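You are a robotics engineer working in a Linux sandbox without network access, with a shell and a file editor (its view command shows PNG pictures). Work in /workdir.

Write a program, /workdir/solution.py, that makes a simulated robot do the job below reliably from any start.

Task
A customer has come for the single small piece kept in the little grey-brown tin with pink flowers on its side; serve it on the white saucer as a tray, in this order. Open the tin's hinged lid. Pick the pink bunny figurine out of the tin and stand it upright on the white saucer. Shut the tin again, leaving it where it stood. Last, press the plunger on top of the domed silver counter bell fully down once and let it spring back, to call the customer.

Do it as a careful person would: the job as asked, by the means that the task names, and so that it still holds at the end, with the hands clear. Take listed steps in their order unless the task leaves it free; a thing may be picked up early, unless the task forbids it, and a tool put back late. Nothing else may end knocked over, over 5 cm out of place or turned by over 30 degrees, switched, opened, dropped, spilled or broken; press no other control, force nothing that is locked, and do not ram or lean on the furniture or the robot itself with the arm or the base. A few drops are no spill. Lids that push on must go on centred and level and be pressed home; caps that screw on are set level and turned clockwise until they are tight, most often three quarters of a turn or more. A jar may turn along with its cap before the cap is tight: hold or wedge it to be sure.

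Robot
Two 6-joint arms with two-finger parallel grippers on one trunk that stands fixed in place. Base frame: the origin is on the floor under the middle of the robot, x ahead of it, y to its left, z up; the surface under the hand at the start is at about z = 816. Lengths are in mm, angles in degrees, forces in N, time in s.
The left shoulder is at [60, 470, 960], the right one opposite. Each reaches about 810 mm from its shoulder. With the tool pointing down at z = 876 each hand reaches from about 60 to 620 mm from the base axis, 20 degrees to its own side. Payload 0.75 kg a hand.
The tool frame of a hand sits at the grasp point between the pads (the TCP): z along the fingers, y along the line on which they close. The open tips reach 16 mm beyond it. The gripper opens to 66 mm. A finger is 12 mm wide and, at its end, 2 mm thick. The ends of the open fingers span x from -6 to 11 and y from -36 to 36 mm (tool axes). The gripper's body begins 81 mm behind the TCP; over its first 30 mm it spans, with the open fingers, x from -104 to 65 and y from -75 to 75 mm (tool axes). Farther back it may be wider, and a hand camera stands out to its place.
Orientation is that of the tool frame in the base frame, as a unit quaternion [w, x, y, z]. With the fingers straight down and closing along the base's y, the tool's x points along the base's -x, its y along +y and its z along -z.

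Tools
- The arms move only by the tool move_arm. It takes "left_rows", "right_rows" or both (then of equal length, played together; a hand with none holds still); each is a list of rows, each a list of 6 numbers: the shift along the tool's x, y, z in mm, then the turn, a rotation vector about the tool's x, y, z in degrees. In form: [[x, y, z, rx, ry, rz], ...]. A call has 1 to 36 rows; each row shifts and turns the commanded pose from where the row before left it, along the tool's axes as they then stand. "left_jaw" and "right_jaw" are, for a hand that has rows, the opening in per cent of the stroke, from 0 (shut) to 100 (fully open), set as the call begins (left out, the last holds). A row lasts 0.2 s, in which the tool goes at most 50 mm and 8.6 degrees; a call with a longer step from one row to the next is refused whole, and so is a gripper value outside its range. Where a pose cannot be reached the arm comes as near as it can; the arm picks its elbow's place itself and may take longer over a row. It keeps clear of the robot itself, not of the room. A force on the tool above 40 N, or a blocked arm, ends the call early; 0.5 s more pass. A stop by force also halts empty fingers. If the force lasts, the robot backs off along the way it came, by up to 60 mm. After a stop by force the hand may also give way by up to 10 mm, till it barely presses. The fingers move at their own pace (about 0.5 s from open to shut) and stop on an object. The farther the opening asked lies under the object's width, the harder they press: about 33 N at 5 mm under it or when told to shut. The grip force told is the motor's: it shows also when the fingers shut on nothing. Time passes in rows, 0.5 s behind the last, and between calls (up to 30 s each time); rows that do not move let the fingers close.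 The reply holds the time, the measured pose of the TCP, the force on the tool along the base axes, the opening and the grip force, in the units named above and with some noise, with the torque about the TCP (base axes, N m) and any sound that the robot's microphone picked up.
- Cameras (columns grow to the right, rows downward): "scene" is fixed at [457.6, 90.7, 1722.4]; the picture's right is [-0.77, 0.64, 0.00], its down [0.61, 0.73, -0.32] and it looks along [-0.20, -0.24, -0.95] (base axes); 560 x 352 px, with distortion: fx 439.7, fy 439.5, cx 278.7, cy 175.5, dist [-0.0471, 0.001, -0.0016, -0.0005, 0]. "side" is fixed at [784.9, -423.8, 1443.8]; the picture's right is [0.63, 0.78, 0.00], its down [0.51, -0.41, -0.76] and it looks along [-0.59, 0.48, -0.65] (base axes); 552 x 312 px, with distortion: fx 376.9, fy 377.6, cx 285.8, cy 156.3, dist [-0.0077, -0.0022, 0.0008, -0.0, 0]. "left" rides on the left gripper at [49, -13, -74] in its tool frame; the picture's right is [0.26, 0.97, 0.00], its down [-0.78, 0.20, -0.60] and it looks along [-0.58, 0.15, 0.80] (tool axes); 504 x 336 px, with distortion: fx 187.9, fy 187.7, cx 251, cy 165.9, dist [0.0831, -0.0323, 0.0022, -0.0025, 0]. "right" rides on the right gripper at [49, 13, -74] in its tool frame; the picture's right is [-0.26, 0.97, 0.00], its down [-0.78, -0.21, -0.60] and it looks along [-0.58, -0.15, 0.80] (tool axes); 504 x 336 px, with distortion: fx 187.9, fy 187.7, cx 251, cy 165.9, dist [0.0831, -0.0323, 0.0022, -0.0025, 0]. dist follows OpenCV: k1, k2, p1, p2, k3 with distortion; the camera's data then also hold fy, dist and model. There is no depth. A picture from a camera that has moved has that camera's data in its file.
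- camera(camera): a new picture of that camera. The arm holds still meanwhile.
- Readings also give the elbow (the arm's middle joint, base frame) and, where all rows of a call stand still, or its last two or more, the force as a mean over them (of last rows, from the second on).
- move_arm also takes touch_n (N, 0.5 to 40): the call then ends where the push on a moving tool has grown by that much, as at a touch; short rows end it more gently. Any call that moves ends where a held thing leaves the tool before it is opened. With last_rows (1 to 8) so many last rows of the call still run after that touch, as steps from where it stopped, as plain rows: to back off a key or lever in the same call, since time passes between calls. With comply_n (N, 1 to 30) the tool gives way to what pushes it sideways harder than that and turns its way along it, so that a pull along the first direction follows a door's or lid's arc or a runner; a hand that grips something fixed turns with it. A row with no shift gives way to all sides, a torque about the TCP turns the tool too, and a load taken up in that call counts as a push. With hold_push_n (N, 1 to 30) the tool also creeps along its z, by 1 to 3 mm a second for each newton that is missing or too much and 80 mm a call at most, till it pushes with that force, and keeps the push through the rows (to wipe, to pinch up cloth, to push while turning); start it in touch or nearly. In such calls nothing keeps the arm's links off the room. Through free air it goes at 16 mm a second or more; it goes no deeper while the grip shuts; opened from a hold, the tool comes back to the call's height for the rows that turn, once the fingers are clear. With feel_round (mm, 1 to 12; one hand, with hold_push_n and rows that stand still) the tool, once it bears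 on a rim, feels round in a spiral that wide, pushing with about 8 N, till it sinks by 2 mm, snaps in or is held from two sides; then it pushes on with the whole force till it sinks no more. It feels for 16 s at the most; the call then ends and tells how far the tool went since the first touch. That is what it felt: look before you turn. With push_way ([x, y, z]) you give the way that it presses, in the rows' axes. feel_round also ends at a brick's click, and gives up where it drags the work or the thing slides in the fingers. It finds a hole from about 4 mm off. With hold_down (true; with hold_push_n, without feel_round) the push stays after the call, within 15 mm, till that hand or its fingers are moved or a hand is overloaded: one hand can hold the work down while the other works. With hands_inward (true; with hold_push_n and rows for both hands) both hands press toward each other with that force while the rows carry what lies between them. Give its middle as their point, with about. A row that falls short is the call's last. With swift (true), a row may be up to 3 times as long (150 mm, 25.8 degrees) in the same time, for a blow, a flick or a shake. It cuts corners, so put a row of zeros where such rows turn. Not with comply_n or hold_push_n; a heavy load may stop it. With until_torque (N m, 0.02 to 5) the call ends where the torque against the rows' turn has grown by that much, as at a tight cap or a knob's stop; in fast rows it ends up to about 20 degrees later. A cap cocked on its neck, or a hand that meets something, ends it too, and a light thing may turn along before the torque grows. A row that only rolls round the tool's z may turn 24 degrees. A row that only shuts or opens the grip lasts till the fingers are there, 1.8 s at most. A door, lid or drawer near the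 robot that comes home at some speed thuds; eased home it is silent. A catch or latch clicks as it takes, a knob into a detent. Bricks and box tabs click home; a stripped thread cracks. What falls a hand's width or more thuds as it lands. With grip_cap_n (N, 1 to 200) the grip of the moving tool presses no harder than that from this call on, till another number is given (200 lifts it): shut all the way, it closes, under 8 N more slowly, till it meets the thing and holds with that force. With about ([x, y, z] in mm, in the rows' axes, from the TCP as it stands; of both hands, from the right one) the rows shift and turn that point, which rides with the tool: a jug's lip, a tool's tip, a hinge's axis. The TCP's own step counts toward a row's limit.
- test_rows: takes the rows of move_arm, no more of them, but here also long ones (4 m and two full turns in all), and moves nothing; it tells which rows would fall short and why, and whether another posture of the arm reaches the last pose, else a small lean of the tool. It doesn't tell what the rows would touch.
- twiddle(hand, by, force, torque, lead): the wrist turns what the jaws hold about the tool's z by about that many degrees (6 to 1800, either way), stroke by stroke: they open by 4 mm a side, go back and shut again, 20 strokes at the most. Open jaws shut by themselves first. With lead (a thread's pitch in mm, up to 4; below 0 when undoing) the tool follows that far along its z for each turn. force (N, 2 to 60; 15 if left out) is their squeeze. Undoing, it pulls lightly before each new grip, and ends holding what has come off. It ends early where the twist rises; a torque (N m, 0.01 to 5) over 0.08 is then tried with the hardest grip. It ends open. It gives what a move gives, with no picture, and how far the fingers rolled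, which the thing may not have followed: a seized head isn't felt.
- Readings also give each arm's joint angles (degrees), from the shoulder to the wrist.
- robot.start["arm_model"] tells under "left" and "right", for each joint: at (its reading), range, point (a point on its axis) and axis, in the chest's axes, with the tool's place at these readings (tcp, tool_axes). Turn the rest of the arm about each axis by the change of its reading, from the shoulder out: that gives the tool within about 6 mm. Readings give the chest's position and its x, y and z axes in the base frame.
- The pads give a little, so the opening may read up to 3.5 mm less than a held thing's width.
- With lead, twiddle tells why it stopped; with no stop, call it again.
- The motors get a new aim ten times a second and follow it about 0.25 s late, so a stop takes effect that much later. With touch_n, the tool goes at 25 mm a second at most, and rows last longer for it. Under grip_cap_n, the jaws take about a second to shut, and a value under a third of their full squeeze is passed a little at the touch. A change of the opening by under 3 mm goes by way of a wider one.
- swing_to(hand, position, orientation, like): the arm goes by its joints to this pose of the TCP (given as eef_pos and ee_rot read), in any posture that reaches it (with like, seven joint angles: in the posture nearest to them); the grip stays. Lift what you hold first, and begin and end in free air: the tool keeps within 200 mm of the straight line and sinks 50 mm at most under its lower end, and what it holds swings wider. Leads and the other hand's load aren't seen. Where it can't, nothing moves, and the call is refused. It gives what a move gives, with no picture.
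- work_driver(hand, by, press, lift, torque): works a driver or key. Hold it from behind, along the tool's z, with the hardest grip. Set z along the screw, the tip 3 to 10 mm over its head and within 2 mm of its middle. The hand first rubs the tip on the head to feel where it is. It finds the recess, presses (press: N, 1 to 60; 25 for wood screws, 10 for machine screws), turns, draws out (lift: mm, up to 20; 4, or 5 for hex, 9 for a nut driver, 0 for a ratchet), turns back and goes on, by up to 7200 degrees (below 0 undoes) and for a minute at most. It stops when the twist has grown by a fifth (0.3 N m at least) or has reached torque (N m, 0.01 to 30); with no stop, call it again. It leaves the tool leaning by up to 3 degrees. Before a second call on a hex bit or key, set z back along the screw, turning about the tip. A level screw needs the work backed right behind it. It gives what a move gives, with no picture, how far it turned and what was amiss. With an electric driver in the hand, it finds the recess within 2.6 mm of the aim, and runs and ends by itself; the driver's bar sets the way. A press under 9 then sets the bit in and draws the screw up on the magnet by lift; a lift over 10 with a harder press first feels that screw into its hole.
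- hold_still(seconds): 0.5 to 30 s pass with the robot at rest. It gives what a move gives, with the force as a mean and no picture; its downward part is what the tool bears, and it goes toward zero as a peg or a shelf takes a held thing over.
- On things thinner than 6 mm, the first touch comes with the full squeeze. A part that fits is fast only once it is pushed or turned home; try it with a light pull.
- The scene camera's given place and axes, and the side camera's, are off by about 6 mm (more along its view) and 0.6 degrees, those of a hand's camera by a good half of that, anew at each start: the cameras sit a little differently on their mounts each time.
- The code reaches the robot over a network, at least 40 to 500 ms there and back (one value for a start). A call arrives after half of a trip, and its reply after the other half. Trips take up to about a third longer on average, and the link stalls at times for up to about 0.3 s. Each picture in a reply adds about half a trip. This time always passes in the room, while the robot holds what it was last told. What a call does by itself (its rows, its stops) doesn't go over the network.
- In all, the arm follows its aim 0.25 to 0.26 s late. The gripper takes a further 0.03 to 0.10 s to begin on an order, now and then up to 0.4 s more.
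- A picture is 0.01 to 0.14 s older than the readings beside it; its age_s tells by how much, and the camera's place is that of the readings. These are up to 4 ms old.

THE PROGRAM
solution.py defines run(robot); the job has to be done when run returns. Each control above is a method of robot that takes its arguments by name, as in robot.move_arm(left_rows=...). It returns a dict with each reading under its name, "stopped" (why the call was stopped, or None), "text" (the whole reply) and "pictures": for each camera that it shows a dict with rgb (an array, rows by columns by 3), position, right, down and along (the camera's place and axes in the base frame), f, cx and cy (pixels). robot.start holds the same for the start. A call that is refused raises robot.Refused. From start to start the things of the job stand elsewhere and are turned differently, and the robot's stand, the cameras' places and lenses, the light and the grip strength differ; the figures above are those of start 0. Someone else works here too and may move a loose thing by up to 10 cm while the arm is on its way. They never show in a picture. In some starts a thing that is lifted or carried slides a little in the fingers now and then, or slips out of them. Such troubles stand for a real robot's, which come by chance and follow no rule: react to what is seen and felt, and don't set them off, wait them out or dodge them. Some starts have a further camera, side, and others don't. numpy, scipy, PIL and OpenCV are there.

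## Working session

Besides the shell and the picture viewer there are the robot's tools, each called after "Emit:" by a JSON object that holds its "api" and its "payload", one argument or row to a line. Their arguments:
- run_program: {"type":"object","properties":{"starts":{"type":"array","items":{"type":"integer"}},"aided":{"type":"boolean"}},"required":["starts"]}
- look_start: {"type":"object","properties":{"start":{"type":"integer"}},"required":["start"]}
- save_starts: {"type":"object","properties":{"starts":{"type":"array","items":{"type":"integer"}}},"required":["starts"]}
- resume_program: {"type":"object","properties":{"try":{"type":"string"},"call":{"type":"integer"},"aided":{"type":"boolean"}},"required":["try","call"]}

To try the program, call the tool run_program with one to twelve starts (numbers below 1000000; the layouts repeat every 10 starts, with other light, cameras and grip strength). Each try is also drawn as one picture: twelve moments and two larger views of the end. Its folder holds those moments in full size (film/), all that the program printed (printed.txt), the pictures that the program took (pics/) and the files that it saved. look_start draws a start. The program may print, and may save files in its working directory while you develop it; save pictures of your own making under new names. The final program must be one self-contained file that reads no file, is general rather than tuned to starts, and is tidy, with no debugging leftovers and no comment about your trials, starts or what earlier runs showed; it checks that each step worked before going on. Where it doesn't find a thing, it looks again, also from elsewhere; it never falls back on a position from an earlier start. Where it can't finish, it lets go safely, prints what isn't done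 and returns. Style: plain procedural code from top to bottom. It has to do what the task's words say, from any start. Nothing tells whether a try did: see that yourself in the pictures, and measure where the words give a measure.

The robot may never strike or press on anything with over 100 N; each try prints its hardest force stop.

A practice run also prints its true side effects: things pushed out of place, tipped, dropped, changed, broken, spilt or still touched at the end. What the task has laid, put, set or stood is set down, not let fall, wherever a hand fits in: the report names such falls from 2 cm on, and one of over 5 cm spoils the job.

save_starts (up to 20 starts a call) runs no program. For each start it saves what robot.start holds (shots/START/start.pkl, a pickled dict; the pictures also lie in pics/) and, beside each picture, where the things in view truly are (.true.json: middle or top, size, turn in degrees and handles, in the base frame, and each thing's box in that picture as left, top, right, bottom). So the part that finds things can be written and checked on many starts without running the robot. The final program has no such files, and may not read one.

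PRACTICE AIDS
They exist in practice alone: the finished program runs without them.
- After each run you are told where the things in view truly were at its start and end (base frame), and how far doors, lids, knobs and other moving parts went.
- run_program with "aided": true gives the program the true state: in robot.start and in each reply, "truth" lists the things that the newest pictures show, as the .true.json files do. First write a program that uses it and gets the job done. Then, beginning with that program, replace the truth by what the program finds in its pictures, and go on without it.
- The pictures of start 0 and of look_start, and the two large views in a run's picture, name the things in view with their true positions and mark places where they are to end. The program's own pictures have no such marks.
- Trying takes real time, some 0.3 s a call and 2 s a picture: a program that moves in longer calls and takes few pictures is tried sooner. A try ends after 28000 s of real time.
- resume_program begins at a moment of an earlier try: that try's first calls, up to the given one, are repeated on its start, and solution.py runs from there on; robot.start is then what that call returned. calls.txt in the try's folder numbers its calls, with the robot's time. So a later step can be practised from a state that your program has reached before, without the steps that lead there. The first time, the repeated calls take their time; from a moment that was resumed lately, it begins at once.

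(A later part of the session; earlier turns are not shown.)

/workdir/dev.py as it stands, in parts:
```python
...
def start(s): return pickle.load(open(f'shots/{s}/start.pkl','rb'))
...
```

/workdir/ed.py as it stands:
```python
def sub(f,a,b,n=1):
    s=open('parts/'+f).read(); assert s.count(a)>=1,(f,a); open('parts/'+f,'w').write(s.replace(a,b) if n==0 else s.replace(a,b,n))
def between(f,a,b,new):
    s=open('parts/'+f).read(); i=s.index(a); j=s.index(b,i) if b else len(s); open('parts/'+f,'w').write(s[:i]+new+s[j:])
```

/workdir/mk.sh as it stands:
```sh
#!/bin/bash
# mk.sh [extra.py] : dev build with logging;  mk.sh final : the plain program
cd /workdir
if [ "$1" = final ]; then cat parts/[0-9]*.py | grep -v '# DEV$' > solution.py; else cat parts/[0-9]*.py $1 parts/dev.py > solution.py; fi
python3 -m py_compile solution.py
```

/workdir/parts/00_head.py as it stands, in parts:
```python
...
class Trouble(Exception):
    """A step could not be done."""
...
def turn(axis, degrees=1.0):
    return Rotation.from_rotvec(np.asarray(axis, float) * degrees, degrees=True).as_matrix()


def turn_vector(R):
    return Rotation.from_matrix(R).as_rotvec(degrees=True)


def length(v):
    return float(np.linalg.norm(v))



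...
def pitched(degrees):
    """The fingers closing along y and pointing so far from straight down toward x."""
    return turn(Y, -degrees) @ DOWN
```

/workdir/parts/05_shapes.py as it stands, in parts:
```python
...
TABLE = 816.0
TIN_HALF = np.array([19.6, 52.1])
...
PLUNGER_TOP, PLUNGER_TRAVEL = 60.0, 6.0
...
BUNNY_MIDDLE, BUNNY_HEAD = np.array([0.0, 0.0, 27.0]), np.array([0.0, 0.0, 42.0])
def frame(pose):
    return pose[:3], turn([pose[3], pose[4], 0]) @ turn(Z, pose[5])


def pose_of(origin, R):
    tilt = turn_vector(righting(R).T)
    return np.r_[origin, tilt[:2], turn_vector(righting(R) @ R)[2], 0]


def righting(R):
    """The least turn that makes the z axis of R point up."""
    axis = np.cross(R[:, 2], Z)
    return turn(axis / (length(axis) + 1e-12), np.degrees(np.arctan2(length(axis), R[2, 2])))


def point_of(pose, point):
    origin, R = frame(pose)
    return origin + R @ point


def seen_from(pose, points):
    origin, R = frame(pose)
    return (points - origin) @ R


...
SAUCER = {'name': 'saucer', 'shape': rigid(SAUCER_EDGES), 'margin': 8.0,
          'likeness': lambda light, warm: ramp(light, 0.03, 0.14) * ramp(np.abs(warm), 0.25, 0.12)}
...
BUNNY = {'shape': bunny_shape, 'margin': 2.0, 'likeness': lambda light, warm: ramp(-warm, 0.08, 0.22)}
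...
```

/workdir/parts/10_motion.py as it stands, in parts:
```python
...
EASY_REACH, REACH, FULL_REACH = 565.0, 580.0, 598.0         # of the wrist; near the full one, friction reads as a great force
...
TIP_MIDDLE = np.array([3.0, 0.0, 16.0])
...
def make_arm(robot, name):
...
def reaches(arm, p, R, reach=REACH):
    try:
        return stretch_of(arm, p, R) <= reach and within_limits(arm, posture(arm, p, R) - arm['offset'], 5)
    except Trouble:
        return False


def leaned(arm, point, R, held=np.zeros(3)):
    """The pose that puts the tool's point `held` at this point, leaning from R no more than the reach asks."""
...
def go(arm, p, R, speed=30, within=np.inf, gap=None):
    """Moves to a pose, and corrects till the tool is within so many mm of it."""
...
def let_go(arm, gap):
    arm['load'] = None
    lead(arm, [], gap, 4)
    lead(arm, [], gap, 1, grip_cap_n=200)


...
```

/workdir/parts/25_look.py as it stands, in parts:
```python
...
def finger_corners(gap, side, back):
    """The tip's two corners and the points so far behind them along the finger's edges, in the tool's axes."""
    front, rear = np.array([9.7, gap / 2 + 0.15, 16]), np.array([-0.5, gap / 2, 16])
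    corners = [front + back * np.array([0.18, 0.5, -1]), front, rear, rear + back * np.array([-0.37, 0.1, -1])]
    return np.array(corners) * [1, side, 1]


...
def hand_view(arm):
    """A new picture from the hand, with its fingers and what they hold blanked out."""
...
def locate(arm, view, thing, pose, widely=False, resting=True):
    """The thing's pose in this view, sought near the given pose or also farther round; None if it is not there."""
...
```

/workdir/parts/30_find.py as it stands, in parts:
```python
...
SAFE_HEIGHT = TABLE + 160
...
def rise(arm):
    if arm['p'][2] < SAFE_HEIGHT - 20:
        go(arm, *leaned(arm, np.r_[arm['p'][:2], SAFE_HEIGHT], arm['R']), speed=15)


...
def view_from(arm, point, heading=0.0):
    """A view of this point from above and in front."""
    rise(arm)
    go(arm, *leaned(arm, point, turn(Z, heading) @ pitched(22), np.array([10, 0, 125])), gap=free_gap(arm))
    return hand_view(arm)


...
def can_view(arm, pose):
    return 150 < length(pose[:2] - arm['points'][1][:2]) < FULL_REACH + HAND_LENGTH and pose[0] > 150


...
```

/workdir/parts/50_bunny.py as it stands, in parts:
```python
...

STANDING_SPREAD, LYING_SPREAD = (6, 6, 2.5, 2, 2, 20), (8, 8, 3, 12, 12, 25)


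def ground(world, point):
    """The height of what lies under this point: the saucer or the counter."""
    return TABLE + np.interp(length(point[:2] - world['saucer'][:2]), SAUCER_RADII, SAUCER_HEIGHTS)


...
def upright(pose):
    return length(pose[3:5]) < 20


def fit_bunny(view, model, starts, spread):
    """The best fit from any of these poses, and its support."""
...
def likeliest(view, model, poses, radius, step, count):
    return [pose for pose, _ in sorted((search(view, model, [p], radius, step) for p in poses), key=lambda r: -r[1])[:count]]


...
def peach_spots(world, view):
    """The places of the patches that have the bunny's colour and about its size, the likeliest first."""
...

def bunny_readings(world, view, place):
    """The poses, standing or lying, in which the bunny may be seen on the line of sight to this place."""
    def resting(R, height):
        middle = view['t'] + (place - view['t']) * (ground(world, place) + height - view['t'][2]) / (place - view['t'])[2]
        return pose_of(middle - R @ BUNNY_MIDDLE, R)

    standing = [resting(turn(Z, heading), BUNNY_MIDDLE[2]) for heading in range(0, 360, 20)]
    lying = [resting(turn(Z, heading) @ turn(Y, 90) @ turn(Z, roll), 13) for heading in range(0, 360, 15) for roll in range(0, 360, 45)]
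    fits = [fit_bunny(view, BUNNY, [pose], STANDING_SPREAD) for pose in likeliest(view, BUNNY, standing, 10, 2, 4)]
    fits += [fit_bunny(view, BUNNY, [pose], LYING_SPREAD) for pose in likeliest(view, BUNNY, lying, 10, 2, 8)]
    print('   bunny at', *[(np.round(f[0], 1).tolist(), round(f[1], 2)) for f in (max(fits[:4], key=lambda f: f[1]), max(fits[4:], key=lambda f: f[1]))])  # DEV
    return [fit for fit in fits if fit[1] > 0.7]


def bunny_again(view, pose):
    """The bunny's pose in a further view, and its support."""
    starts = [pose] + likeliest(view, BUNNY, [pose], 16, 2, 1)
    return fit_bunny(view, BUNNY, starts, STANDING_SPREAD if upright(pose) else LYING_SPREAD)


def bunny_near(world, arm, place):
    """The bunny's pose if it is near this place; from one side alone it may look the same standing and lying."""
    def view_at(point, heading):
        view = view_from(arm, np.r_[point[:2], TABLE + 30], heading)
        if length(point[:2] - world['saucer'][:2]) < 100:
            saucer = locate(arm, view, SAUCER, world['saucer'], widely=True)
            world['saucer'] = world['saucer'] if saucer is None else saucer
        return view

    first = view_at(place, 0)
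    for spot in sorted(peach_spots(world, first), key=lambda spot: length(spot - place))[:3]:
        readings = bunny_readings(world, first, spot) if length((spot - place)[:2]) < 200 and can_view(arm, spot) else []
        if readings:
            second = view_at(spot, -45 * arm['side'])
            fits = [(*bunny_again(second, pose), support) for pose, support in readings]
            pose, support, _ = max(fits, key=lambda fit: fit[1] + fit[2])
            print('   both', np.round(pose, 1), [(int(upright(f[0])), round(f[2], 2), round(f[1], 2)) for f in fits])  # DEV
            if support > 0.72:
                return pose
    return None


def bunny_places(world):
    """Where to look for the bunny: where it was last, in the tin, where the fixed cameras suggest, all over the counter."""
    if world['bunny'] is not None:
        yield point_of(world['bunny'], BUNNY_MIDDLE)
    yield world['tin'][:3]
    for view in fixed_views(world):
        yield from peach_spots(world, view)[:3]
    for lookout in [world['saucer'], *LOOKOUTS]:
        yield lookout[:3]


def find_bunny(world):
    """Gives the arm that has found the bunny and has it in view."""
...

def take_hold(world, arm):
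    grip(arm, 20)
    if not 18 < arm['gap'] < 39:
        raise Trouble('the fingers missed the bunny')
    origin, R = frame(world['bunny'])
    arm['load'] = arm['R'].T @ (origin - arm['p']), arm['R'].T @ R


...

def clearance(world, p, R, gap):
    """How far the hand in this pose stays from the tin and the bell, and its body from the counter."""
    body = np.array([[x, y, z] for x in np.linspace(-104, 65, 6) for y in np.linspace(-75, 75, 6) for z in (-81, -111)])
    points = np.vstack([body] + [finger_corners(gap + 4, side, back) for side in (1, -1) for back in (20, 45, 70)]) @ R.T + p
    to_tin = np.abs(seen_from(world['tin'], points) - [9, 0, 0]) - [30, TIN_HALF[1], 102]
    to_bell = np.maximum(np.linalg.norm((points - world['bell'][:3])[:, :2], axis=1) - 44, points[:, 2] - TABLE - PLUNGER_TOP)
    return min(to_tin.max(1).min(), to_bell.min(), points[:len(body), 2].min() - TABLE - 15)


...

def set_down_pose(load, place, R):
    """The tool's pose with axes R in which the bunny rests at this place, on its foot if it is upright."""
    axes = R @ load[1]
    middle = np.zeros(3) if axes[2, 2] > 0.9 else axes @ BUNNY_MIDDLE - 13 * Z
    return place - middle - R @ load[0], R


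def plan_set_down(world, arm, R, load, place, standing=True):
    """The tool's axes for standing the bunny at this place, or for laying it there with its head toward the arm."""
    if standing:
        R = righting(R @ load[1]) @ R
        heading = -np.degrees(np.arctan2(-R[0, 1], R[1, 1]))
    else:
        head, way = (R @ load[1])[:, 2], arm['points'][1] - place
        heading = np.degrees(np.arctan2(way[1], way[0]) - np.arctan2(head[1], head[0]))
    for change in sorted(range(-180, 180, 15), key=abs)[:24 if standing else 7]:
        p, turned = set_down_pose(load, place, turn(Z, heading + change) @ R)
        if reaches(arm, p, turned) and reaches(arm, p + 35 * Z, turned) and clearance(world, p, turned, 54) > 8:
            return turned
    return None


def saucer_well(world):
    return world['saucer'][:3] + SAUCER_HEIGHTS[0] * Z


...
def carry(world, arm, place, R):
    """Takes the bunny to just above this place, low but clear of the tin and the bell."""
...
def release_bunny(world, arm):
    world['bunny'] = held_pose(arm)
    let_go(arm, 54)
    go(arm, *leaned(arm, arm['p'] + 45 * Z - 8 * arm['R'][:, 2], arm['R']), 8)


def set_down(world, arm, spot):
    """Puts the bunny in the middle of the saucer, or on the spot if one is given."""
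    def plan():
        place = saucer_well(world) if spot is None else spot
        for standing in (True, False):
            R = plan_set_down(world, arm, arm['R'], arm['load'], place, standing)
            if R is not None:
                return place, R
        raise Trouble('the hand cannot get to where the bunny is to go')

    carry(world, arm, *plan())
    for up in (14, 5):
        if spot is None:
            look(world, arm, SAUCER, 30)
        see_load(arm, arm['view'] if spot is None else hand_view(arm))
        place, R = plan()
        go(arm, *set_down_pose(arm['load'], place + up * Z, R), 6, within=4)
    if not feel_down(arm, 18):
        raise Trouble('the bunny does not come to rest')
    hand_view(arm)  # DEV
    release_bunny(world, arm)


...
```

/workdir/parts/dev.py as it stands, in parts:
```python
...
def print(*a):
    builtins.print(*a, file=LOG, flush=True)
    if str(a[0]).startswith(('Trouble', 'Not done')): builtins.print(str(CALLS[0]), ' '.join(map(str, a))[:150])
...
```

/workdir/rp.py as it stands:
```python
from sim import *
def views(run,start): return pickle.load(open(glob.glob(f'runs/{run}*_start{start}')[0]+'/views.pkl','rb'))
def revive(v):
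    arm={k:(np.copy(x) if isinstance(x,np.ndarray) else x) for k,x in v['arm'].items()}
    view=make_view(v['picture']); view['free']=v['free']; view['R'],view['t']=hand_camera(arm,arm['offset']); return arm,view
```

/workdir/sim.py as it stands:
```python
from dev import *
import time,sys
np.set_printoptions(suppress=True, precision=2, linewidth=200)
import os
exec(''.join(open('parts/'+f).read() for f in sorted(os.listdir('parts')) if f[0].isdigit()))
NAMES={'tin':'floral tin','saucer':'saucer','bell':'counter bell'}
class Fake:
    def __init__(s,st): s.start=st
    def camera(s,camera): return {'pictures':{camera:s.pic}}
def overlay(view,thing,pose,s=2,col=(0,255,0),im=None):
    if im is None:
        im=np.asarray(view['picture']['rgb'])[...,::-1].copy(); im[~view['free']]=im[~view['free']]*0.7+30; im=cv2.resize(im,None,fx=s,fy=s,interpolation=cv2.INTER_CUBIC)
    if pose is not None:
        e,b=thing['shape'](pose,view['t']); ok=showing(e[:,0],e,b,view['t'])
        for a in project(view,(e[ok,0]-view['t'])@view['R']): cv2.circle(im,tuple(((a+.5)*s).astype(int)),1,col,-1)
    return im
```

View /workdir/viz/a.png

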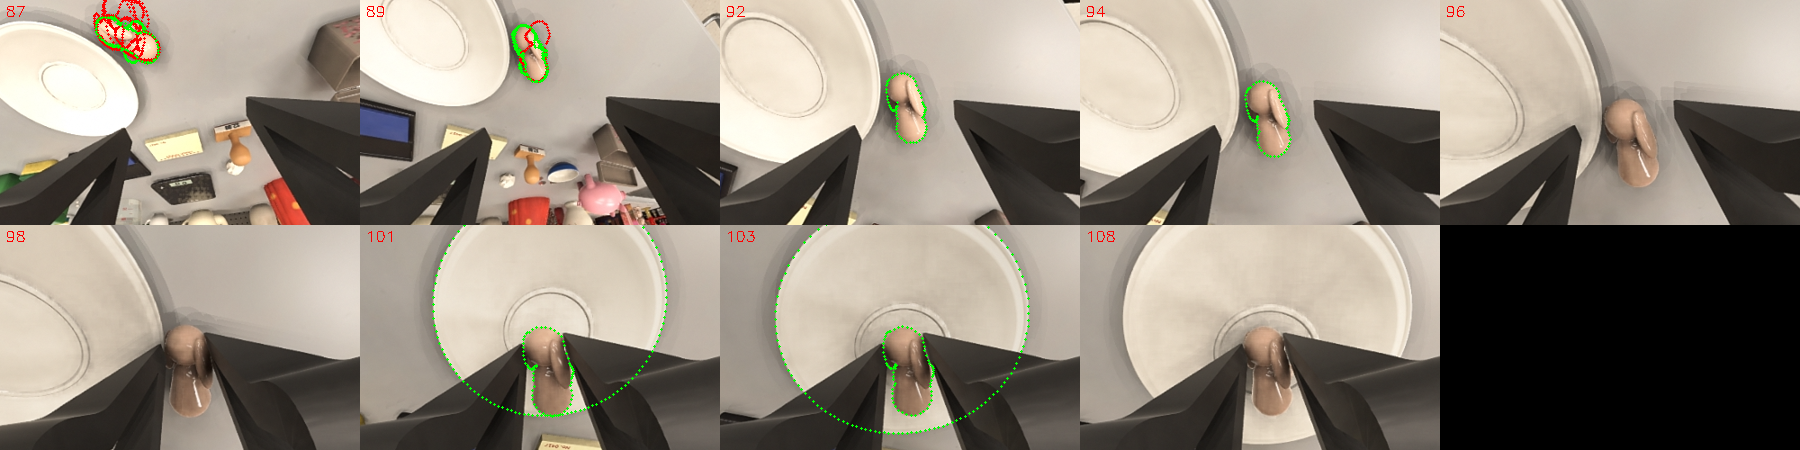

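```bash
cd /workdir && python3 - <<'EOF'
from ed import *
between('50_bunny.py','def bunny_readings(','def bunny_places(','''def bunny_again(view, pose):
    """The bunny's pose in a further view, and its support."""
    starts = [pose] + likeliest(view, BUNNY, [pose], 16, 2, 1)
    return fit_bunny(view, BUNNY, starts, (6, 6, 2.5, 2, 2, 20) if upright(pose) else (8, 8, 3, 12, 12, 25))


def bunny_readings(world, view, place):
    """The poses, standing or lying, in which the bunny may be seen on the line of sight to this place."""
    def resting(R, height):
        middle = view['t'] + (place - view['t']) * (ground(world, place) + height - view['t'][2]) / (place - view['t'])[2]
        return pose_of(middle - R @ BUNNY_MIDDLE, R)

    poses = likeliest(view, BUNNY, [resting(turn(Z, heading), BUNNY_MIDDLE[2]) for heading in range(0, 360, 20)], 10, 2, 4)
    for quarter in range(0, 360, 90):
        lying = [turn(Z, quarter + heading) @ turn(Y, 90) @ turn(Z, roll) for heading in range(0, 90, 15) for roll in range(0, 360, 45)]
        poses += likeliest(view, BUNNY, [resting(R, 13) for R in lying], 10, 2, 3)
    return [pose for pose, support in (bunny_again(view, pose) for pose in poses) if support > 0.7]


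def best_reading(readings, before, view):
    """The bunny's pose in this view that also fits the view before; from one side it may look alike standing and lying."""
    fits = [(*bunny_again(view, pose), bunny_again(before, pose)[1]) for pose in readings]
    pose, support, _ = max(fits, key=lambda fit: fit[1] + fit[2])
    print('   both', np.round(pose, 1), 'best %.2f %.2f' % (_, support), [(int(upright(f[0])), round(f[2], 2), round(f[1], 2)) for f in fits])  # DEV
    return pose if support > 0.72 else None


def bunny_near(world, arm, place):
    """The bunny's pose if it is near this place."""
    def view_at(point, heading):
        view = view_from(arm, np.r_[point[:2], TABLE + 30], heading)
        if length(point[:2] - world['saucer'][:2]) < 130:
            saucer = locate(arm, view, SAUCER, world['saucer'], widely=True)
            world['saucer'] = world['saucer'] if saucer is None else saucer
        return view

    first = view_at(place, 0)
    for spot in sorted(peach_spots(world, first), key=lambda spot: length(spot - place))[:3]:
        readings = bunny_readings(world, first, spot) if length((spot - place)[:2]) < 200 and can_view(arm, spot) else []
        if readings:
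            second = view_at(spot, -45 * arm['side'])
            readings += bunny_readings(world, second, point_of(readings[-1], BUNNY_MIDDLE))
            pose = best_reading(readings, first, second)
            if pose is not None:
                return pose
    return None


''')
sub('50_bunny.py','''STANDING_SPREAD, LYING_SPREAD = (6, 6, 2.5, 2, 2, 20), (8, 8, 3, 12, 12, 25)


''','')
between('50_bunny.py','def clearance(','def set_down_pose(','''def finger_points(p, R, gap, backs):
    return np.vstack([finger_corners(gap, side, back) for side in (1, -1) for back in backs]) @ R.T + p


def clearance(world, p, R, gap):
    """How far the hand in this pose stays from the tin and the bell, and its body from the counter."""
    body = np.array([[x, y, z] for x in np.linspace(-104, 65, 6) for y in np.linspace(-75, 75, 6) for z in (-81, -111)]) @ R.T + p
    points = np.vstack([body, finger_points(p, R, gap + 4, (20, 45, 70))])
    to_tin = np.abs(seen_from(world['tin'], points) - [9, 0, 0]) - [30, TIN_HALF[1], 102]
    to_bell = np.maximum(np.linalg.norm((points - world['bell'][:3])[:, :2], axis=1) - 44, points[:, 2] - TABLE - PLUNGER_TOP)
    return min(to_tin.max(1).min(), to_bell.min(), body[:, 2].min() - TABLE - 10)


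def touches_saucer(world, p, R, gap):
    return any(point[2] < ground(world, point) + 1 for point in finger_points(p, R, gap + 6, (5, 10, 15)))


def grasps(world, bunny):
    """The tool's poses for taking the bunny from the counter or the saucer, the better ones first.

    A standing bunny is held by its ears, a lying one by its head and from the head's side, so that it can be stood up.
    """
    origin, axes = frame(bunny)
    if upright(bunny):
        heading = (bunny[5] + 90) % 180 - 90
        for pitch, roll in ((15, 0), (30, 0), (0, 0), (15, 12), (15, -12), (42, 0), (30, 12), (30, -12), (-15, 0)):
            for flip in (0, 180):
                R = turn(Z, heading + flip) @ turn(X, roll) @ pitched(pitch)
                yield origin + 28 * Z - R @ (TIP_MIDDLE - 4 * Z), R
    else:
        head, heading = point_of(bunny, BUNNY_HEAD), np.degrees(np.arctan2(axes[1, 2], axes[0, 2]))
        for aside in (0, 25, -25):
            for pitch, flip in ((-30, 0), (45, 180), (0, 0), (0, 180), (15, 0), (-15, 180), (30, 0)):
                R = turn(Z, heading + flip + aside) @ pitched(pitch)
                depth = np.clip(head[2] - ground(world, head) - 7, 3, 7)
                yield head + R[:, 2] * depth / -R[2, 2] - R @ TIP_MIDDLE, R


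def can_grasp(world, arm, p, R, room):
    return reaches(arm, p, R) and reaches(arm, p + 50 * Z, R, FULL_REACH) and clearance(world, p, R, GRASP_GAP) > room


def plan_grasp(world):
    """The arm that is to take the bunny from the counter or the saucer, and the number of its grasp."""
    for room, careful in ((10, True), (0, True), (0, False)):
        for arm in sorted(world['arms'], key=lambda arm: length(arm['points'][1] - world['saucer'][:3])):
            for number, (p, R) in enumerate(grasps(world, world['bunny'])):
                if can_grasp(world, arm, p, R, room) and not (careful and touches_saucer(world, p, R, GRASP_GAP)):
                    return arm, number
    raise Trouble('no arm can get at the bunny')


def pick_from_counter(world, arm, number):
    rise(arm)
    p, R = list(grasps(world, world['bunny']))[number]
    go(arm, *leaned(arm, np.r_[p[:2], SAFE_HEIGHT], R), gap=GRASP_GAP)
    for up in (48, 30):
        go(arm, p + up * Z, R, 12, within=3)
        bunny, support = bunny_again(hand_view(arm), world['bunny'])
        print('   again', np.round(bunny, 1), 'support %.2f' % support, 'grasp', number)  # DEV
        if support < 0.75:
            raise Trouble('the bunny is not as it was')
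        world['bunny'] = bunny
        p, R = min(grasps(world, bunny), key=lambda grasp: length(turn_vector(grasp[1] @ R.T)))
    go(arm, p, R, 6, within=2.5)
    hand_view(arm)  # DEV
    take_hold(world, arm)
    hand_view(arm)  # DEV
    go(arm, p + 35 * Z, R, 8)


# ---------------------------------------------------------------- setting down the bunny

''')
sub('50_bunny.py','def take_hold(','GRASP_GAP = 48\n\n\ndef take_hold(')
between('50_bunny.py','def plan_set_down(','def saucer_well(','''def plan_set_down(world, arm, place):
    """The tool's axes for standing the bunny at this place, else for laying it there so that it can be grasped better."""
    load = arm['load']
    righted = righting(arm['R'] @ load[1]) @ arm['R']
    heading = np.degrees(np.arctan2(righted[0, 1], righted[1, 1]))
    for standing, R in ((True, turn(Z, heading) @ righted), (False, arm['R'])):
        for change in sorted(range(-180, 180, 15), key=abs):
            p, turned = set_down_pose(load, place, turn(Z, change) @ R)
            if can_grasp(world, arm, p, turned, 8):
                laid = pose_of(p + turned @ load[0], turned @ load[1])
                if standing or all(can_grasp(world, arm, *grasp, 5) for grasp in list(grasps(world, laid))[:2]):
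                    return turned
    raise Trouble('the hand cannot get to where the bunny is to go')


''')
between('50_bunny.py',"        for standing in (True, False):\n            R = plan_set_down","    carry(world, arm, *plan())","        return place, plan_set_down(world, arm, place)\n\n")
sub('50_bunny.py',"    let_go(arm, 54)","    let_go(arm, GRASP_GAP + 4)")
EOF
cat > z8.py <<'EOF'
from rp import *
st=pickle.load(open('shots/0/start.pkl','rb')); rb=Fake(st); arms=[make_arm(rb,'left'),make_arm(rb,'right')]
for txy,sxy in [((419,-50),(326,-228)),((419,50),(388,-282)),((519,50),(424,-185)),((469,0),(421,-254))]:
    w={'arms':arms,'tin':np.r_[txy,TABLE,0,0,0,98.],'saucer':np.r_[sxy,TABLE,0,0,0,0.],'bell':np.r_[txy[0]-39,txy[1]+170,TABLE,0,0,0,0.]}
    for share in (1,.45):
        out=[]
        for h in range(0,360,30):
            pl=np.r_[share*np.array(sxy)+(1-share)*np.array(txy),0]; pl[2]=ground(w,pl)+13; R=turn(Z,h)@turn(Y,90); w['bunny']=pose_of(pl-R@BUNNY_MIDDLE,R)
            try:
                a,n=plan_grasp(w); p,Rg=list(grasps(w,w['bunny']))[n]; o,Rb=frame(w['bunny']); b=dict(a,p=p,R=Rg,load=(Rg.T@(o-p),Rg.T@Rb))
                Rs=plan_set_down(w,b,saucer_well(w)); out.append(f"{a['name'][0]}{n}{'S' if (Rs@b['load'][1])[2,2]>.9 else 'L'}")
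            except Trouble as e: out.append(str(e)[:6])
        print(txy,share,' '.join(out))
EOF
python3 z8.py
```

```text
(419, -50) 1 r0S r3L r2L r3L r0S r0S r0S r2L r1S r0S r0S r0S
(419, -50) 0.45 r13L r5L r5L r19L r2L r0S r7L r2L r7L r2L r14L r1S
(419, 50) 1 r0S r0S r0S r0S r0S r0S r0S r3L r0S r0S r0S r0S
(419, 50) 0.45 r2L r4L r4L r3L r4L r0S r0S r0S r2L r0S r0S r0S
(519, 50) 1 r0S r2L r0S r0S r0S r0S r0S r3L r0S r0S r0S r0S
(519, 50) 0.45 r6L r4L r4L r4L r6L r0S r0S r0S r0S r0S r0S r13L
(469, 0) 1 r0S r0S r0S r0S r0S r0S r0S r3L r0S r0S r0S r0S
(469, 0) 0.45 r13L r5L r4L r4L r6L r7L r0S r0S r0S r0S r0S r0S
```

```bash
cd /workdir && ./mk.sh && cp -r parts old/parts2
```

```text
(no output)
```

Emit:
{"api": "run_program", "payload": {
  "starts": [100,101,102,103,104,105,106,107,108,109]
}}

```text
start 100: the program ran to its end; ended at 273 s after 87 calls; force stops 0; side effects: none; picture: runs/017_start100/film.png
truly, at the start (base frame, mm): floral tin lid middle [420.0, -50.0, 884.0], turned to -0.0 degrees (shut 0.0, open 100.0); saucer middle [326.0, -228.0, 826.0], turned 171.0 degrees; bell plunger middle [380.0, 120.0, 873.0], slid to -0.0 (shut 0.0, open 6.0); counter bell middle [380.0, 120.0, 839.0], turned -90.0 degrees; floral tin middle [419.0, -50.0, 846.0], turned -90.0 degrees; rubber price stamp middle [540.0, -190.0, 855.0], turned -90.0 degrees; pad of price tickets middle [555.0, -300.0, 821.0], turned -90.0 degrees; dip dish middle [580.0, -70.0, 831.0], turned -90.0 degrees; piggy bank middle [618.0, 104.0, 874.0], turned -70.0 degrees; tag drawer middle [397.0, 42.0, 706.0], slid to 0.0 (shut 0.0, open 340.0); ink pad middle [544.0, -445.0, 823.0], turned -90.0 degrees
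truly, at the end (base frame, mm): floral tin lid middle [420.0, -50.0, 884.0], turned to -0.0 degrees (shut 0.0, open 100.0); pink bunny figurine middle [324.0, -226.0, 850.0], turned -91.0 degrees; saucer middle [326.0, -228.0, 826.0], turned 171.0 degrees; bell plunger middle [380.0, 119.0, 873.0], slid to -0.0 (shut 0.0, open 6.0); ink pad middle [544.0, -445.0, 823.0], turned -90.0 degrees; sponge middle [560.0, -570.0, 832.0]; cloth drawer middle [397.0, -562.0, 706.0], slid to 0.0 (shut 0.0, open 340.0); pad of price tickets middle [555.0, -300.0, 821.0], turned -90.0 degrees; ink pad lid middle [616.0, -445.0, 819.0], turned to 180.0 degrees (shut 0.0, open 180.0); counter bell middle [380.0, 119.0, 839.0], turned -90.0 degrees
truly, parts that move: floral tin lid turns from 0 (shut) to 100 (open) degrees: -0 at the start, -0 to 100 on the way, -0 at the end; bell plunger slides from 0 (shut) to 6 (open) mm: -0 at the start, -0 to 6 on the way, -0 at the end; tag drawer slides from 0 (shut) to 340 (open) mm: 0 at the start, 0 to 0 on the way, 0 at the end; cloth drawer slides from 0 (shut) to 340 (open) mm: 0 at the start, 0 to 0 on the way, 0 at the end; ink pad lid turns from 0 (shut) to 180 (open) degrees: 180 at the start, 180 to 180 on the way, 180 at the end; kitchen scale tare button slides from 0 (shut) to 2 (open) mm: -0 at the start, -0 to -0 on the way, -0 at the end

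start 101: the program ran to its end; ended at 362 s after 123 calls; force stops 0; side effects: none; picture: runs/017_start101/film.png
truly, at the start (base frame, mm): floral tin lid middle [470.0, 50.0, 884.0], turned to -0.0 degrees (shut 0.0, open 100.0); saucer middle [409.0, -228.0, 826.0], turned -4.0 degrees; bell plunger middle [430.0, 220.0, 873.0], slid to -0.0 (shut 0.0, open 6.0); counter bell middle [430.0, 220.0, 839.0], turned -90.0 degrees; floral tin middle [469.0, 50.0, 846.0], turned -90.0 degrees; rubber price stamp middle [590.0, -90.0, 855.0], turned -90.0 degrees; pad of price tickets middle [605.0, -200.0, 821.0], turned -90.0 degrees; tag drawer middle [447.0, 142.0, 706.0], slid to 0.0 (shut 0.0, open 340.0); piggy bank middle [668.0, 204.0, 874.0], turned -70.0 degrees
truly, at the end (base frame, mm): floral tin lid middle [466.0, 51.0, 884.0], turned to -0.0 degrees (shut 0.0, open 100.0); pink bunny figurine middle [409.0, -226.0, 850.0], turned -88.0 degrees; saucer middle [409.0, -228.0, 826.0], turned -4.0 degrees; bell plunger middle [431.0, 219.0, 873.0], slid to -0.0 (shut 0.0, open 6.0); counter bell middle [431.0, 219.0, 839.0], turned -90.0 degrees; cloth drawer middle [447.0, -462.0, 706.0], slid to 0.0 (shut 0.0, open 340.0); sponge middle [610.0, -470.0, 832.0]; ink pad middle [594.0, -345.0, 823.0], turned -90.0 degrees
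truly, parts that move: floral tin lid turns from 0 (shut) to 100 (open) degrees: -0 at the start, -0 to 96.2 on the way, -0 at the end; bell plunger slides from 0 (shut) to 6 (open) mm: -0 at the start, -0 to 6 on the way, -0 at the end; tag drawer slides from 0 (shut) to 340 (open) mm: 0 at the start, 0 to 0 on the way, 0 at the end; cloth drawer slides from 0 (shut) to 340 (open) mm: 0 at the start, 0 to 0 on the way, 0 at the end; ink pad lid turns from 0 (shut) to 180 (open) degrees: 180 at the start, 180 to 180 on the way, 180 at the end; kitchen scale tare button slides from 0 (shut) to 2 (open) mm: -0 at the start, -0 to -0 on the way, -0 at the end

start 102: the program ran to its end; ended at 1125 s after 393 calls; force stops 0; side effects: pink bunny tipped; pink bunny was dropped, not set down; pink bunny figurine was let fall 9 cm into its place; picture: runs/017_start102/film.png
truly, at the start (base frame, mm): floral tin lid middle [420.0, -50.0, 884.0], turned to -0.0 degrees (shut 0.0, open 100.0); saucer middle [337.0, -232.0, 826.0], turned 149.0 degrees; bell plunger middle [380.0, 120.0, 873.0], slid to -0.0 (shut 0.0, open 6.0); counter bell middle [380.0, 120.0, 839.0], turned -90.0 degrees; floral tin middle [419.0, -50.0, 846.0], turned -90.0 degrees; piggy bank middle [618.0, 104.0, 874.0], turned -70.0 degrees; tag drawer middle [397.0, 42.0, 706.0], slid to 0.0 (shut 0.0, open 340.0); dip dish middle [580.0, -70.0, 831.0], turned -90.0 degrees; rubber price stamp middle [540.0, -190.0, 855.0], turned -90.0 degrees; pad of price tickets middle [555.0, -300.0, 821.0], turned -90.0 degrees; coin middle [685.0, -20.0, 817.0], turned -90.0 degrees; coin middle [672.0, -85.0, 817.0], turned 50.0 degrees; coin middle [700.0, -55.0, 817.0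], turned -20.0 degrees
truly, at the end (base frame, mm): floral tin lid middle [450.0, -59.0, 896.0], turned to 90.2 degrees (shut 0.0, open 100.0); pink bunny figurine middle [421.0, -82.0, 836.0], turned -180.0 degrees; saucer middle [337.0, -232.0, 826.0], turned 149.0 degrees; bell plunger middle [380.0, 120.0, 873.0], slid to -0.0 (shut 0.0, open 6.0); ink pad middle [544.0, -445.0, 823.0], turned -90.0 degrees; sponge middle [560.0, -570.0, 832.0]; cloth drawer middle [397.0, -562.0, 706.0], slid to 0.0 (shut 0.0, open 340.0); pad of price tickets middle [555.0, -300.0, 821.0], turned -90.0 degrees; ink pad lid middle [616.0, -445.0, 819.0], turned to 180.0 degrees (shut 0.0, open 180.0); counter bell middle [380.0, 120.0, 839.0], turned -90.0 degrees
truly, parts that move: floral tin lid turns from 0 (shut) to 100 (open) degrees: -0 at the start, -0 to 90.2 on the way, 90.2 at the end; bell plunger slides from 0 (shut) to 6 (open) mm: -0 at the start, -0 to -0 on the way, -0 at the end; tag drawer slides from 0 (shut) to 340 (open) mm: 0 at the start, 0 to 0 on the way, 0 at the end; cloth drawer slides from 0 (shut) to 340 (open) mm: 0 at the start, 0 to 0 on the way, 0 at the end; ink pad lid turns from 0 (shut) to 180 (open) degrees: 180 at the start, 180 to 180 on the way, 180 at the end; kitchen scale tare button slides from 0 (shut) to 2 (open) mm: -0 at the start, -0 to -0 on the way, -0 at the end; pink candle lamp box left dust flap turns from 0 (shut) to 130 (open) degrees: 16 at the start, 16 to 16 on the way, 16 at the end; pink candle lamp box right dust flap turns from 0 (shut) to 130 (open) degrees: 16 at the start, 16 to 16 on the way, 16 at the end
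51 Trouble: the bunny slipped out of the fingers.
77 Trouble: the bunny is not as it was.
131 Trouble: the bunny is not to be found.
183 Trouble: the bunny is not to be found.
232 Trouble: no arm can get at the bunny.
286 Trouble: the bunny is not to be found.
338 Trouble: the bunny is not to be found.
388 Trouble: the bunny is not to be found.
392 Not done: standing the bunny on the saucer, shutting the tin, ringing the bell.

start 103: the program ran to its end; ended at 277 s after 90 calls; force stops 0; side effects: none; picture: runs/017_start103/film.png
truly, at the start (base frame, mm): floral tin lid middle [420.0, 0.0, 884.0], turned to -0.0 degrees (shut 0.0, open 100.0); saucer middle [367.0, -286.0, 826.0], turned 123.0 degrees; bell plunger middle [380.0, 170.0, 873.0], slid to -0.0 (shut 0.0, open 6.0); counter bell middle [380.0, 170.0, 839.0], turned -90.0 degrees; floral tin middle [419.0, 0.0, 846.0], turned -90.0 degrees; rubber price stamp middle [540.0, -140.0, 855.0], turned -90.0 degrees; pad of price tickets middle [555.0, -250.0, 821.0], turned -90.0 degrees; piggy bank middle [618.0, 154.0, 874.0], turned -70.0 degrees; tag drawer middle [397.0, 92.0, 706.0], slid to 0.0 (shut 0.0, open 340.0); dip dish middle [580.0, -20.0, 831.0], turned -90.0 degrees; ink pad middle [544.0, -395.0, 823.0], turned -90.0 degrees; ball of wrapping paper middle [680.0, -134.0, 830.0]; ink pad lid middle [616.0, -395.0, 819.0], turned to 180.0 degrees (shut 0.0, open 180.0); coin middle [672.0, -35.0, 817.0], turned 50.0 degrees; coin middle [685.0, 30.0, 817.0], turned -90.0 degrees; kitchen scale tare button middle [714.0, -335.0, 835.0], slid to -0.0 (shut 0.0, open 2.0)
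truly, at the end (base frame, mm): floral tin lid middle [420.0, -1.0, 884.0], turned to -0.0 degrees (shut 0.0, open 100.0); pink bunny figurine middle [365.0, -285.0, 850.0], turned -92.0 degrees; saucer middle [367.0, -286.0, 826.0], turned 123.0 degrees; bell plunger middle [380.0, 169.0, 873.0], slid to -0.0 (shut 0.0, open 6.0); sponge middle [560.0, -520.0, 832.0]; ink pad middle [544.0, -395.0, 823.0], turned -90.0 degrees; cloth drawer middle [397.0, -512.0, 706.0], slid to 0.0 (shut 0.0, open 340.0); counter bell middle [380.0, 169.0, 839.0], turned -90.0 degrees; ink pad lid middle [616.0, -395.0, 819.0], turned to 180.0 degrees (shut 0.0, open 180.0); pad of price tickets middle [555.0, -250.0, 821.0], turned -90.0 degrees
truly, parts that move: floral tin lid turns from 0 (shut) to 100 (open) degrees: -0 at the start, -0 to 96.7 on the way, -0 at the end; bell plunger slides from 0 (shut) to 6 (open) mm: -0 at the start, -0 to 6 on the way, -0 at the end; tag drawer slides from 0 (shut) to 340 (open) mm: 0 at the start, 0 to 0 on the way, 0 at the end; ink pad lid turns from 0 (shut) to 180 (open) degrees: 180 at the start, 180 to 180 on the way, 180 at the end; kitchen scale tare button slides from 0 (shut) to 2 (open) mm: -0 at the start, -0 to -0 on the way, -0 at the end; cloth drawer slides from 0 (shut) to 340 (open) mm: 0 at the start, 0 to 0 on the way, 0 at the end; cash box catch turns from 0 (shut) to 90 (open) degrees: 0 at the start, 0 to 0 on the way, 0 at the end; cash box lid turns from 0 (shut) to 100 (open) degrees: -0 at the start, -0 to -0 on the way, -0 at the end

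start 104: the program ran to its end; ended at 275 s after 93 calls; force stops 0; side effects: none; picture: runs/017_start104/film.png
truly, at the start (base frame, mm): floral tin lid middle [420.0, -50.0, 884.0], turned to -0.0 degrees (shut 0.0, open 100.0); saucer middle [369.0, -224.0, 826.0], turned 152.0 degrees; bell plunger middle [380.0, 120.0, 873.0], slid to -0.0 (shut 0.0, open 6.0); counter bell middle [380.0, 120.0, 839.0], turned -90.0 degrees; floral tin middle [419.0, -50.0, 846.0], turned -90.0 degrees; piggy bank middle [618.0, 104.0, 874.0], turned -70.0 degrees; rubber price stamp middle [540.0, -190.0, 855.0], turned -90.0 degrees; tag drawer middle [397.0, 42.0, 706.0], slid to 0.0 (shut 0.0, open 340.0); dip dish middle [580.0, -70.0, 831.0], turned -90.0 degrees; pad of price tickets middle [555.0, -300.0, 821.0], turned -90.0 degrees; coin middle [685.0, -20.0, 817.0], turned -90.0 degrees; coin middle [672.0, -85.0, 817.0], turned 50.0 degrees; ink pad middle [544.0, -445.0, 823.0], turned -90.0 degrees; coin middle [700.0, -55.0, 817.0], turned -20.0 degrees; ball of wrapping paper middle [680.0, -184.0, 830.0]
truly, at the end (base frame, mm): floral tin lid middle [421.0, -51.0, 884.0], turned to -0.0 degrees (shut 0.0, open 100.0); pink bunny figurine middle [367.0, -223.0, 850.0], turned -93.0 degrees; saucer middle [369.0, -224.0, 826.0], turned 152.0 degrees; bell plunger middle [380.0, 120.0, 873.0], slid to -0.0 (shut 0.0, open 6.0); ink pad middle [544.0, -445.0, 823.0], turned -90.0 degrees; sponge middle [560.0, -570.0, 832.0]; cloth drawer middle [397.0, -562.0, 706.0], slid to 0.0 (shut 0.0, open 340.0); pad of price tickets middle [555.0, -300.0, 821.0], turned -90.0 degrees; ink pad lid middle [616.0, -445.0, 819.0],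 turned to 180.0 degrees (shut 0.0, open 180.0); counter bell middle [380.0, 120.0, 839.0], turned -90.0 degrees
truly, parts that move: floral tin lid turns from 0 (shut) to 100 (open) degrees: -0 at the start, -0 to 99.3 on the way, -0 at the end; bell plunger slides from 0 (shut) to 6 (open) mm: -0 at the start, -0 to 6 on the way, -0 at the end; tag drawer slides from 0 (shut) to 340 (open) mm: 0 at the start, 0 to 0 on the way, 0 at the end; cloth drawer slides from 0 (shut) to 340 (open) mm: 0 at the start, 0 to 0 on the way, 0 at the end; ink pad lid turns from 0 (shut) to 180 (open) degrees: 180 at the start, 180 to 180 on the way, 180 at the end; kitchen scale tare button slides from 0 (shut) to 2 (open) mm: -0 at the start, -0 to -0 on the way, -0 at the end

start 105: the program ran to its end; ended at 257 s after 88 calls; force stops 0; side effects: none; picture: runs/017_start105/film.png
truly, at the start (base frame, mm): floral tin lid middle [470.0, 0.0, 884.0], turned to -0.0 degrees (shut 0.0, open 100.0); saucer middle [418.0, -221.0, 826.0], turned 168.0 degrees; bell plunger middle [430.0, 170.0, 873.0], slid to -0.0 (shut 0.0, open 6.0); counter bell middle [430.0, 170.0, 839.0], turned -90.0 degrees; floral tin middle [469.0, 0.0, 846.0], turned -90.0 degrees; tag drawer middle [447.0, 92.0, 706.0], slid to 0.0 (shut 0.0, open 340.0); piggy bank middle [668.0, 154.0, 874.0], turned -70.0 degrees; dip dish middle [630.0, -20.0, 831.0], turned -90.0 degrees; rubber price stamp middle [590.0, -140.0, 855.0], turned -90.0 degrees
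truly, at the end (base frame, mm): floral tin lid middle [470.0, 2.0, 884.0], turned to -0.0 degrees (shut 0.0, open 100.0); pink bunny figurine middle [415.0, -221.0, 850.0], turned -92.0 degrees; saucer middle [418.0, -221.0, 826.0], turned 168.0 degrees; bell plunger middle [430.0, 170.0, 873.0], slid to -0.0 (shut 0.0, open 6.0); cloth drawer middle [447.0, -512.0, 706.0], slid to 0.0 (shut 0.0, open 340.0); counter bell middle [430.0, 170.0, 839.0], turned -90.0 degrees; ink pad middle [594.0, -395.0, 823.0], turned -90.0 degrees; sponge middle [610.0, -520.0, 832.0]
truly, parts that move: floral tin lid turns from 0 (shut) to 100 (open) degrees: -0 at the start, -0 to 100 on the way, -0 at the end; bell plunger slides from 0 (shut) to 6 (open) mm: -0 at the start, -0 to 6 on the way, -0 at the end; tag drawer slides from 0 (shut) to 340 (open) mm: 0 at the start, 0 to 0 on the way, 0 at the end; cloth drawer slides from 0 (shut) to 340 (open) mm: 0 at the start, 0 to 0 on the way, 0 at the end; ink pad lid turns from 0 (shut) to 180 (open) degrees: 180 at the start, 180 to 180 on the way, 180 at the end; kitchen scale tare button slides from 0 (shut) to 2 (open) mm: -0 at the start, -0 to -0 on the way, -0 at the end

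start 106: the program ran to its end; ended at 257 s after 92 calls; force stops 0; side effects: none; picture: runs/017_start106/film.png
truly, at the start (base frame, mm): floral tin lid middle [420.0, 50.0, 884.0], turned to -0.0 degrees (shut 0.0, open 100.0); saucer middle [388.0, -282.0, 826.0], turned 58.0 degrees; bell plunger middle [380.0, 220.0, 873.0], slid to -0.0 (shut 0.0, open 6.0); floral tin middle [419.0, 50.0, 846.0], turned -90.0 degrees; rubber price stamp middle [540.0, -90.0, 855.0], turned -90.0 degrees; counter bell middle [380.0, 220.0, 839.0], turned -90.0 degrees; pad of price tickets middle [555.0, -200.0, 821.0], turned -90.0 degrees; dip dish middle [580.0, 30.0, 831.0], turned -90.0 degrees; ink pad middle [544.0, -345.0, 823.0], turned -90.0 degrees; ball of wrapping paper middle [680.0, -84.0, 830.0]; tag drawer middle [397.0, 142.0, 706.0], slid to 0.0 (shut 0.0, open 340.0); coin middle [672.0, 15.0, 817.0], turned 50.0 degrees; ink pad lid middle [616.0, -345.0, 819.0], turned to 180.0 degrees (shut 0.0, open 180.0); piggy bank middle [618.0, 204.0, 874.0], turned -70.0 degrees
truly, at the end (base frame, mm): floral tin lid middle [418.0, 51.0, 884.0], turned to -0.0 degrees (shut 0.0, open 100.0); pink bunny figurine middle [388.0, -282.0, 850.0], turned -90.0 degrees; saucer middle [388.0, -282.0, 826.0], turned 58.0 degrees; bell plunger middle [380.0, 220.0, 873.0], slid to -0.0 (shut 0.0, open 6.0); counter bell middle [380.0, 220.0, 839.0], turned -90.0 degrees; sponge middle [560.0, -470.0, 832.0]; cloth drawer middle [397.0, -462.0, 706.0], slid to 0.0 (shut 0.0, open 340.0); ink pad middle [544.0, -345.0, 823.0], turned -90.0 degrees; cash box lid middle [608.0, -670.0, 888.0], turned to -0.0 degrees (shut 0.0, open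 100.0); ink pad lid middle [616.0, -345.0, 819.0], turned to 180.0 degrees (shut 0.0, open 180.0)
truly, parts that move: floral tin lid turns from 0 (shut) to 100 (open) degrees: -0 at the start, -0 to 98.3 on the way, -0 at the end; bell plunger slides from 0 (shut) to 6 (open) mm: -0 at the start, -0 to 6 on the way, -0 at the end; tag drawer slides from 0 (shut) to 340 (open) mm: 0 at the start, 0 to 0 on the way, 0 at the end; ink pad lid turns from 0 (shut) to 180 (open) degrees: 180 at the start, 180 to 180 on the way, 180 at the end; cloth drawer slides from 0 (shut) to 340 (open) mm: 0 at the start, 0 to 0 on the way, 0 at the end; cash box lid turns from 0 (shut) to 100 (open) degrees: -0 at the start, -0 to -0 on the way, -0 at the end; kitchen scale tare button slides from 0 (shut) to 2 (open) mm: -0 at the start, -0 to -0 on the way, -0 at the end

start 107: the program ran to its end; ended at 338 s after 122 calls; force stops 0; side effects: none; picture: runs/017_start107/film.png
truly, at the start (base frame, mm): floral tin lid middle [520.0, 50.0, 884.0], turned to -0.0 degrees (shut 0.0, open 100.0); saucer middle [424.0, -185.0, 826.0], turned -2.0 degrees; bell plunger middle [480.0, 220.0, 873.0], slid to -0.0 (shut 0.0, open 6.0); floral tin middle [519.0, 50.0, 846.0], turned -90.0 degrees; counter bell middle [480.0, 220.0, 839.0], turned -90.0 degrees; rubber price stamp middle [640.0, -90.0, 855.0], turned -90.0 degrees; pad of price tickets middle [655.0, -200.0, 821.0], turned -90.0 degrees; dip dish middle [680.0, 30.0, 831.0], turned -90.0 degrees; tag drawer middle [497.0, 142.0, 706.0], slid to 0.0 (shut 0.0, open 340.0); ink pad middle [644.0, -345.0, 823.0], turned -90.0 degrees
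truly, at the end (base frame, mm): floral tin lid middle [522.0, 50.0, 884.0], turned to -0.0 degrees (shut 0.0, open 100.0); pink bunny figurine middle [423.0, -185.0, 850.0], turned -86.0 degrees; saucer middle [424.0, -185.0, 826.0], turned -2.0 degrees; bell plunger middle [481.0, 220.0, 873.0], slid to -0.0 (shut 0.0, open 6.0); counter bell middle [481.0, 220.0, 839.0], turned -90.0 degrees; cloth drawer middle [497.0, -462.0, 706.0], slid to 0.0 (shut 0.0, open 340.0); sponge middle [660.0, -470.0, 832.0]
truly, parts that move: floral tin lid turns from 0 (shut) to 100 (open) degrees: -0 at the start, -0 to 96.4 on the way, -0 at the end; bell plunger slides from 0 (shut) to 6 (open) mm: -0 at the start, -0 to 6 on the way, -0 at the end; tag drawer slides from 0 (shut) to 340 (open) mm: 0 at the start, 0 to 0 on the way, 0 at the end; cloth drawer slides from 0 (shut) to 340 (open) mm: 0 at the start, 0 to 0 on the way, 0 at the end; ink pad lid turns from 0 (shut) to 180 (open) degrees: 180 at the start, 180 to 180 on the way, 180 at the end

start 108: the program ran to its end; ended at 244 s after 90 calls; force stops 0; side effects: none; picture: runs/017_start108/film.png
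truly, at the start (base frame, mm): floral tin lid middle [420.0, 0.0, 884.0], turned to -0.0 degrees (shut 0.0, open 100.0); saucer middle [330.0, -213.0, 826.0], turned -127.0 degrees; bell plunger middle [380.0, 170.0, 873.0], slid to -0.0 (shut 0.0, open 6.0); floral tin middle [419.0, 0.0, 846.0], turned -90.0 degrees; counter bell middle [380.0, 170.0, 839.0], turned -90.0 degrees; rubber price stamp middle [540.0, -140.0, 855.0], turned -90.0 degrees; pad of price tickets middle [555.0, -250.0, 821.0], turned -90.0 degrees; dip dish middle [580.0, -20.0, 831.0], turned -90.0 degrees; piggy bank middle [618.0, 154.0, 874.0], turned -70.0 degrees; tag drawer middle [397.0, 92.0, 706.0], slid to 0.0 (shut 0.0, open 340.0); ball of wrapping paper middle [680.0, -134.0, 830.0]; ink pad middle [544.0, -395.0, 823.0], turned -90.0 degrees; coin middle [672.0, -35.0, 817.0], turned 50.0 degrees; coin middle [685.0, 30.0, 817.0], turned -90.0 degrees; coin middle [700.0, -5.0, 817.0], turned -20.0 degrees
truly, at the end (base frame, mm): floral tin lid middle [423.0, 2.0, 884.0], turned to -0.0 degrees (shut 0.0, open 100.0); pink bunny figurine middle [328.0, -213.0, 850.0], turned -92.0 degrees; saucer middle [330.0, -213.0, 826.0], turned -127.0 degrees; bell plunger middle [380.0, 169.0, 873.0], slid to -0.0 (shut 0.0, open 6.0); sponge middle [560.0, -520.0, 832.0]; ink pad middle [544.0, -395.0, 823.0], turned -90.0 degrees; cloth drawer middle [397.0, -512.0, 706.0], slid to 0.0 (shut 0.0, open 340.0); counter bell middle [380.0, 169.0, 839.0], turned -90.0 degrees; ink pad lid middle [616.0, -395.0, 819.0], turned to 180.0 degrees (shut 0.0, open 180.0); pad of price tickets middle [555.0, -250.0, 821.0], turned -90.0 degrees; cash box lid middle [608.0, -720.0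, 888.0], turned to -0.0 degrees (shut 0.0, open 100.0)
truly, parts that move: floral tin lid turns from 0 (shut) to 100 (open) degrees: -0 at the start, -0 to 96.3 on the way, -0 at the end; bell plunger slides from 0 (shut) to 6 (open) mm: -0 at the start, -0 to 6 on the way, -0 at the end; tag drawer slides from 0 (shut) to 340 (open) mm: 0 at the start, 0 to 0 on the way, 0 at the end; cloth drawer slides from 0 (shut) to 340 (open) mm: 0 at the start, 0 to 0 on the way, 0 at the end; ink pad lid turns from 0 (shut) to 180 (open) degrees: 180 at the start, 180 to 180 on the way, 180 at the end; cash box lid turns from 0 (shut) to 100 (open) degrees: -0 at the start, -0 to -0 on the way, -0 at the end; kitchen scale tare button slides from 0 (shut) to 2 (open) mm: -0 at the start, -0 to -0 on the way, -0 at the end

start 109: the program ran to its end; ended at 278 s after 90 calls; force stops 0; side effects: none; picture: runs/017_start109/film.png
truly, at the start (base frame, mm): floral tin lid middle [470.0, 0.0, 884.0], turned to -0.0 degrees (shut 0.0, open 100.0); saucer middle [421.0, -254.0, 826.0], turned 13.0 degrees; bell plunger middle [430.0, 170.0, 873.0], slid to -0.0 (shut 0.0, open 6.0); floral tin middle [469.0, 0.0, 846.0], turned -90.0 degrees; counter bell middle [430.0, 170.0, 839.0], turned -90.0 degrees; rubber price stamp middle [590.0, -140.0, 855.0], turned -90.0 degrees; pad of price tickets middle [605.0, -250.0, 821.0], turned -90.0 degrees; dip dish middle [630.0, -20.0, 831.0], turned -90.0 degrees; ink pad middle [594.0, -395.0, 823.0], turned -90.0 degrees; tag drawer middle [447.0, 92.0, 706.0], slid to 0.0 (shut 0.0, open 340.0)
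truly, at the end (base frame, mm): floral tin lid middle [461.0, -1.0, 884.0], turned to -0.0 degrees (shut 0.0, open 100.0); pink bunny figurine middle [419.0, -253.0, 850.0], turned -94.0 degrees; saucer middle [421.0, -254.0, 826.0], turned 13.0 degrees; bell plunger middle [430.0, 169.0, 873.0], slid to -0.0 (shut 0.0, open 6.0); cloth drawer middle [447.0, -512.0, 706.0], slid to 0.0 (shut 0.0, open 340.0); ink pad middle [594.0, -395.0, 823.0], turned -90.0 degrees; sponge middle [610.0, -520.0, 832.0]; counter bell middle [430.0, 169.0, 839.0], turned -90.0 degrees
truly, parts that move: floral tin lid turns from 0 (shut) to 100 (open) degrees: -0 at the start, -0 to 96.1 on the way, -0 at the end; bell plunger slides from 0 (shut) to 6 (open) mm: -0 at the start, -0 to 6 on the way, -0 at the end; tag drawer slides from 0 (shut) to 340 (open) mm: 0 at the start, 0 to 0 on the way, 0 at the end; cloth drawer slides from 0 (shut) to 340 (open) mm: 0 at the start, 0 to 0 on the way, 0 at the end; ink pad lid turns from 0 (shut) to 180 (open) degrees: 180 at the start, 180 to 180 on the way, 180 at the end; kitchen scale tare button slides from 0 (shut) to 2 (open) mm: -0 at the start, -0 to -0 on the way, -0 at the end
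```

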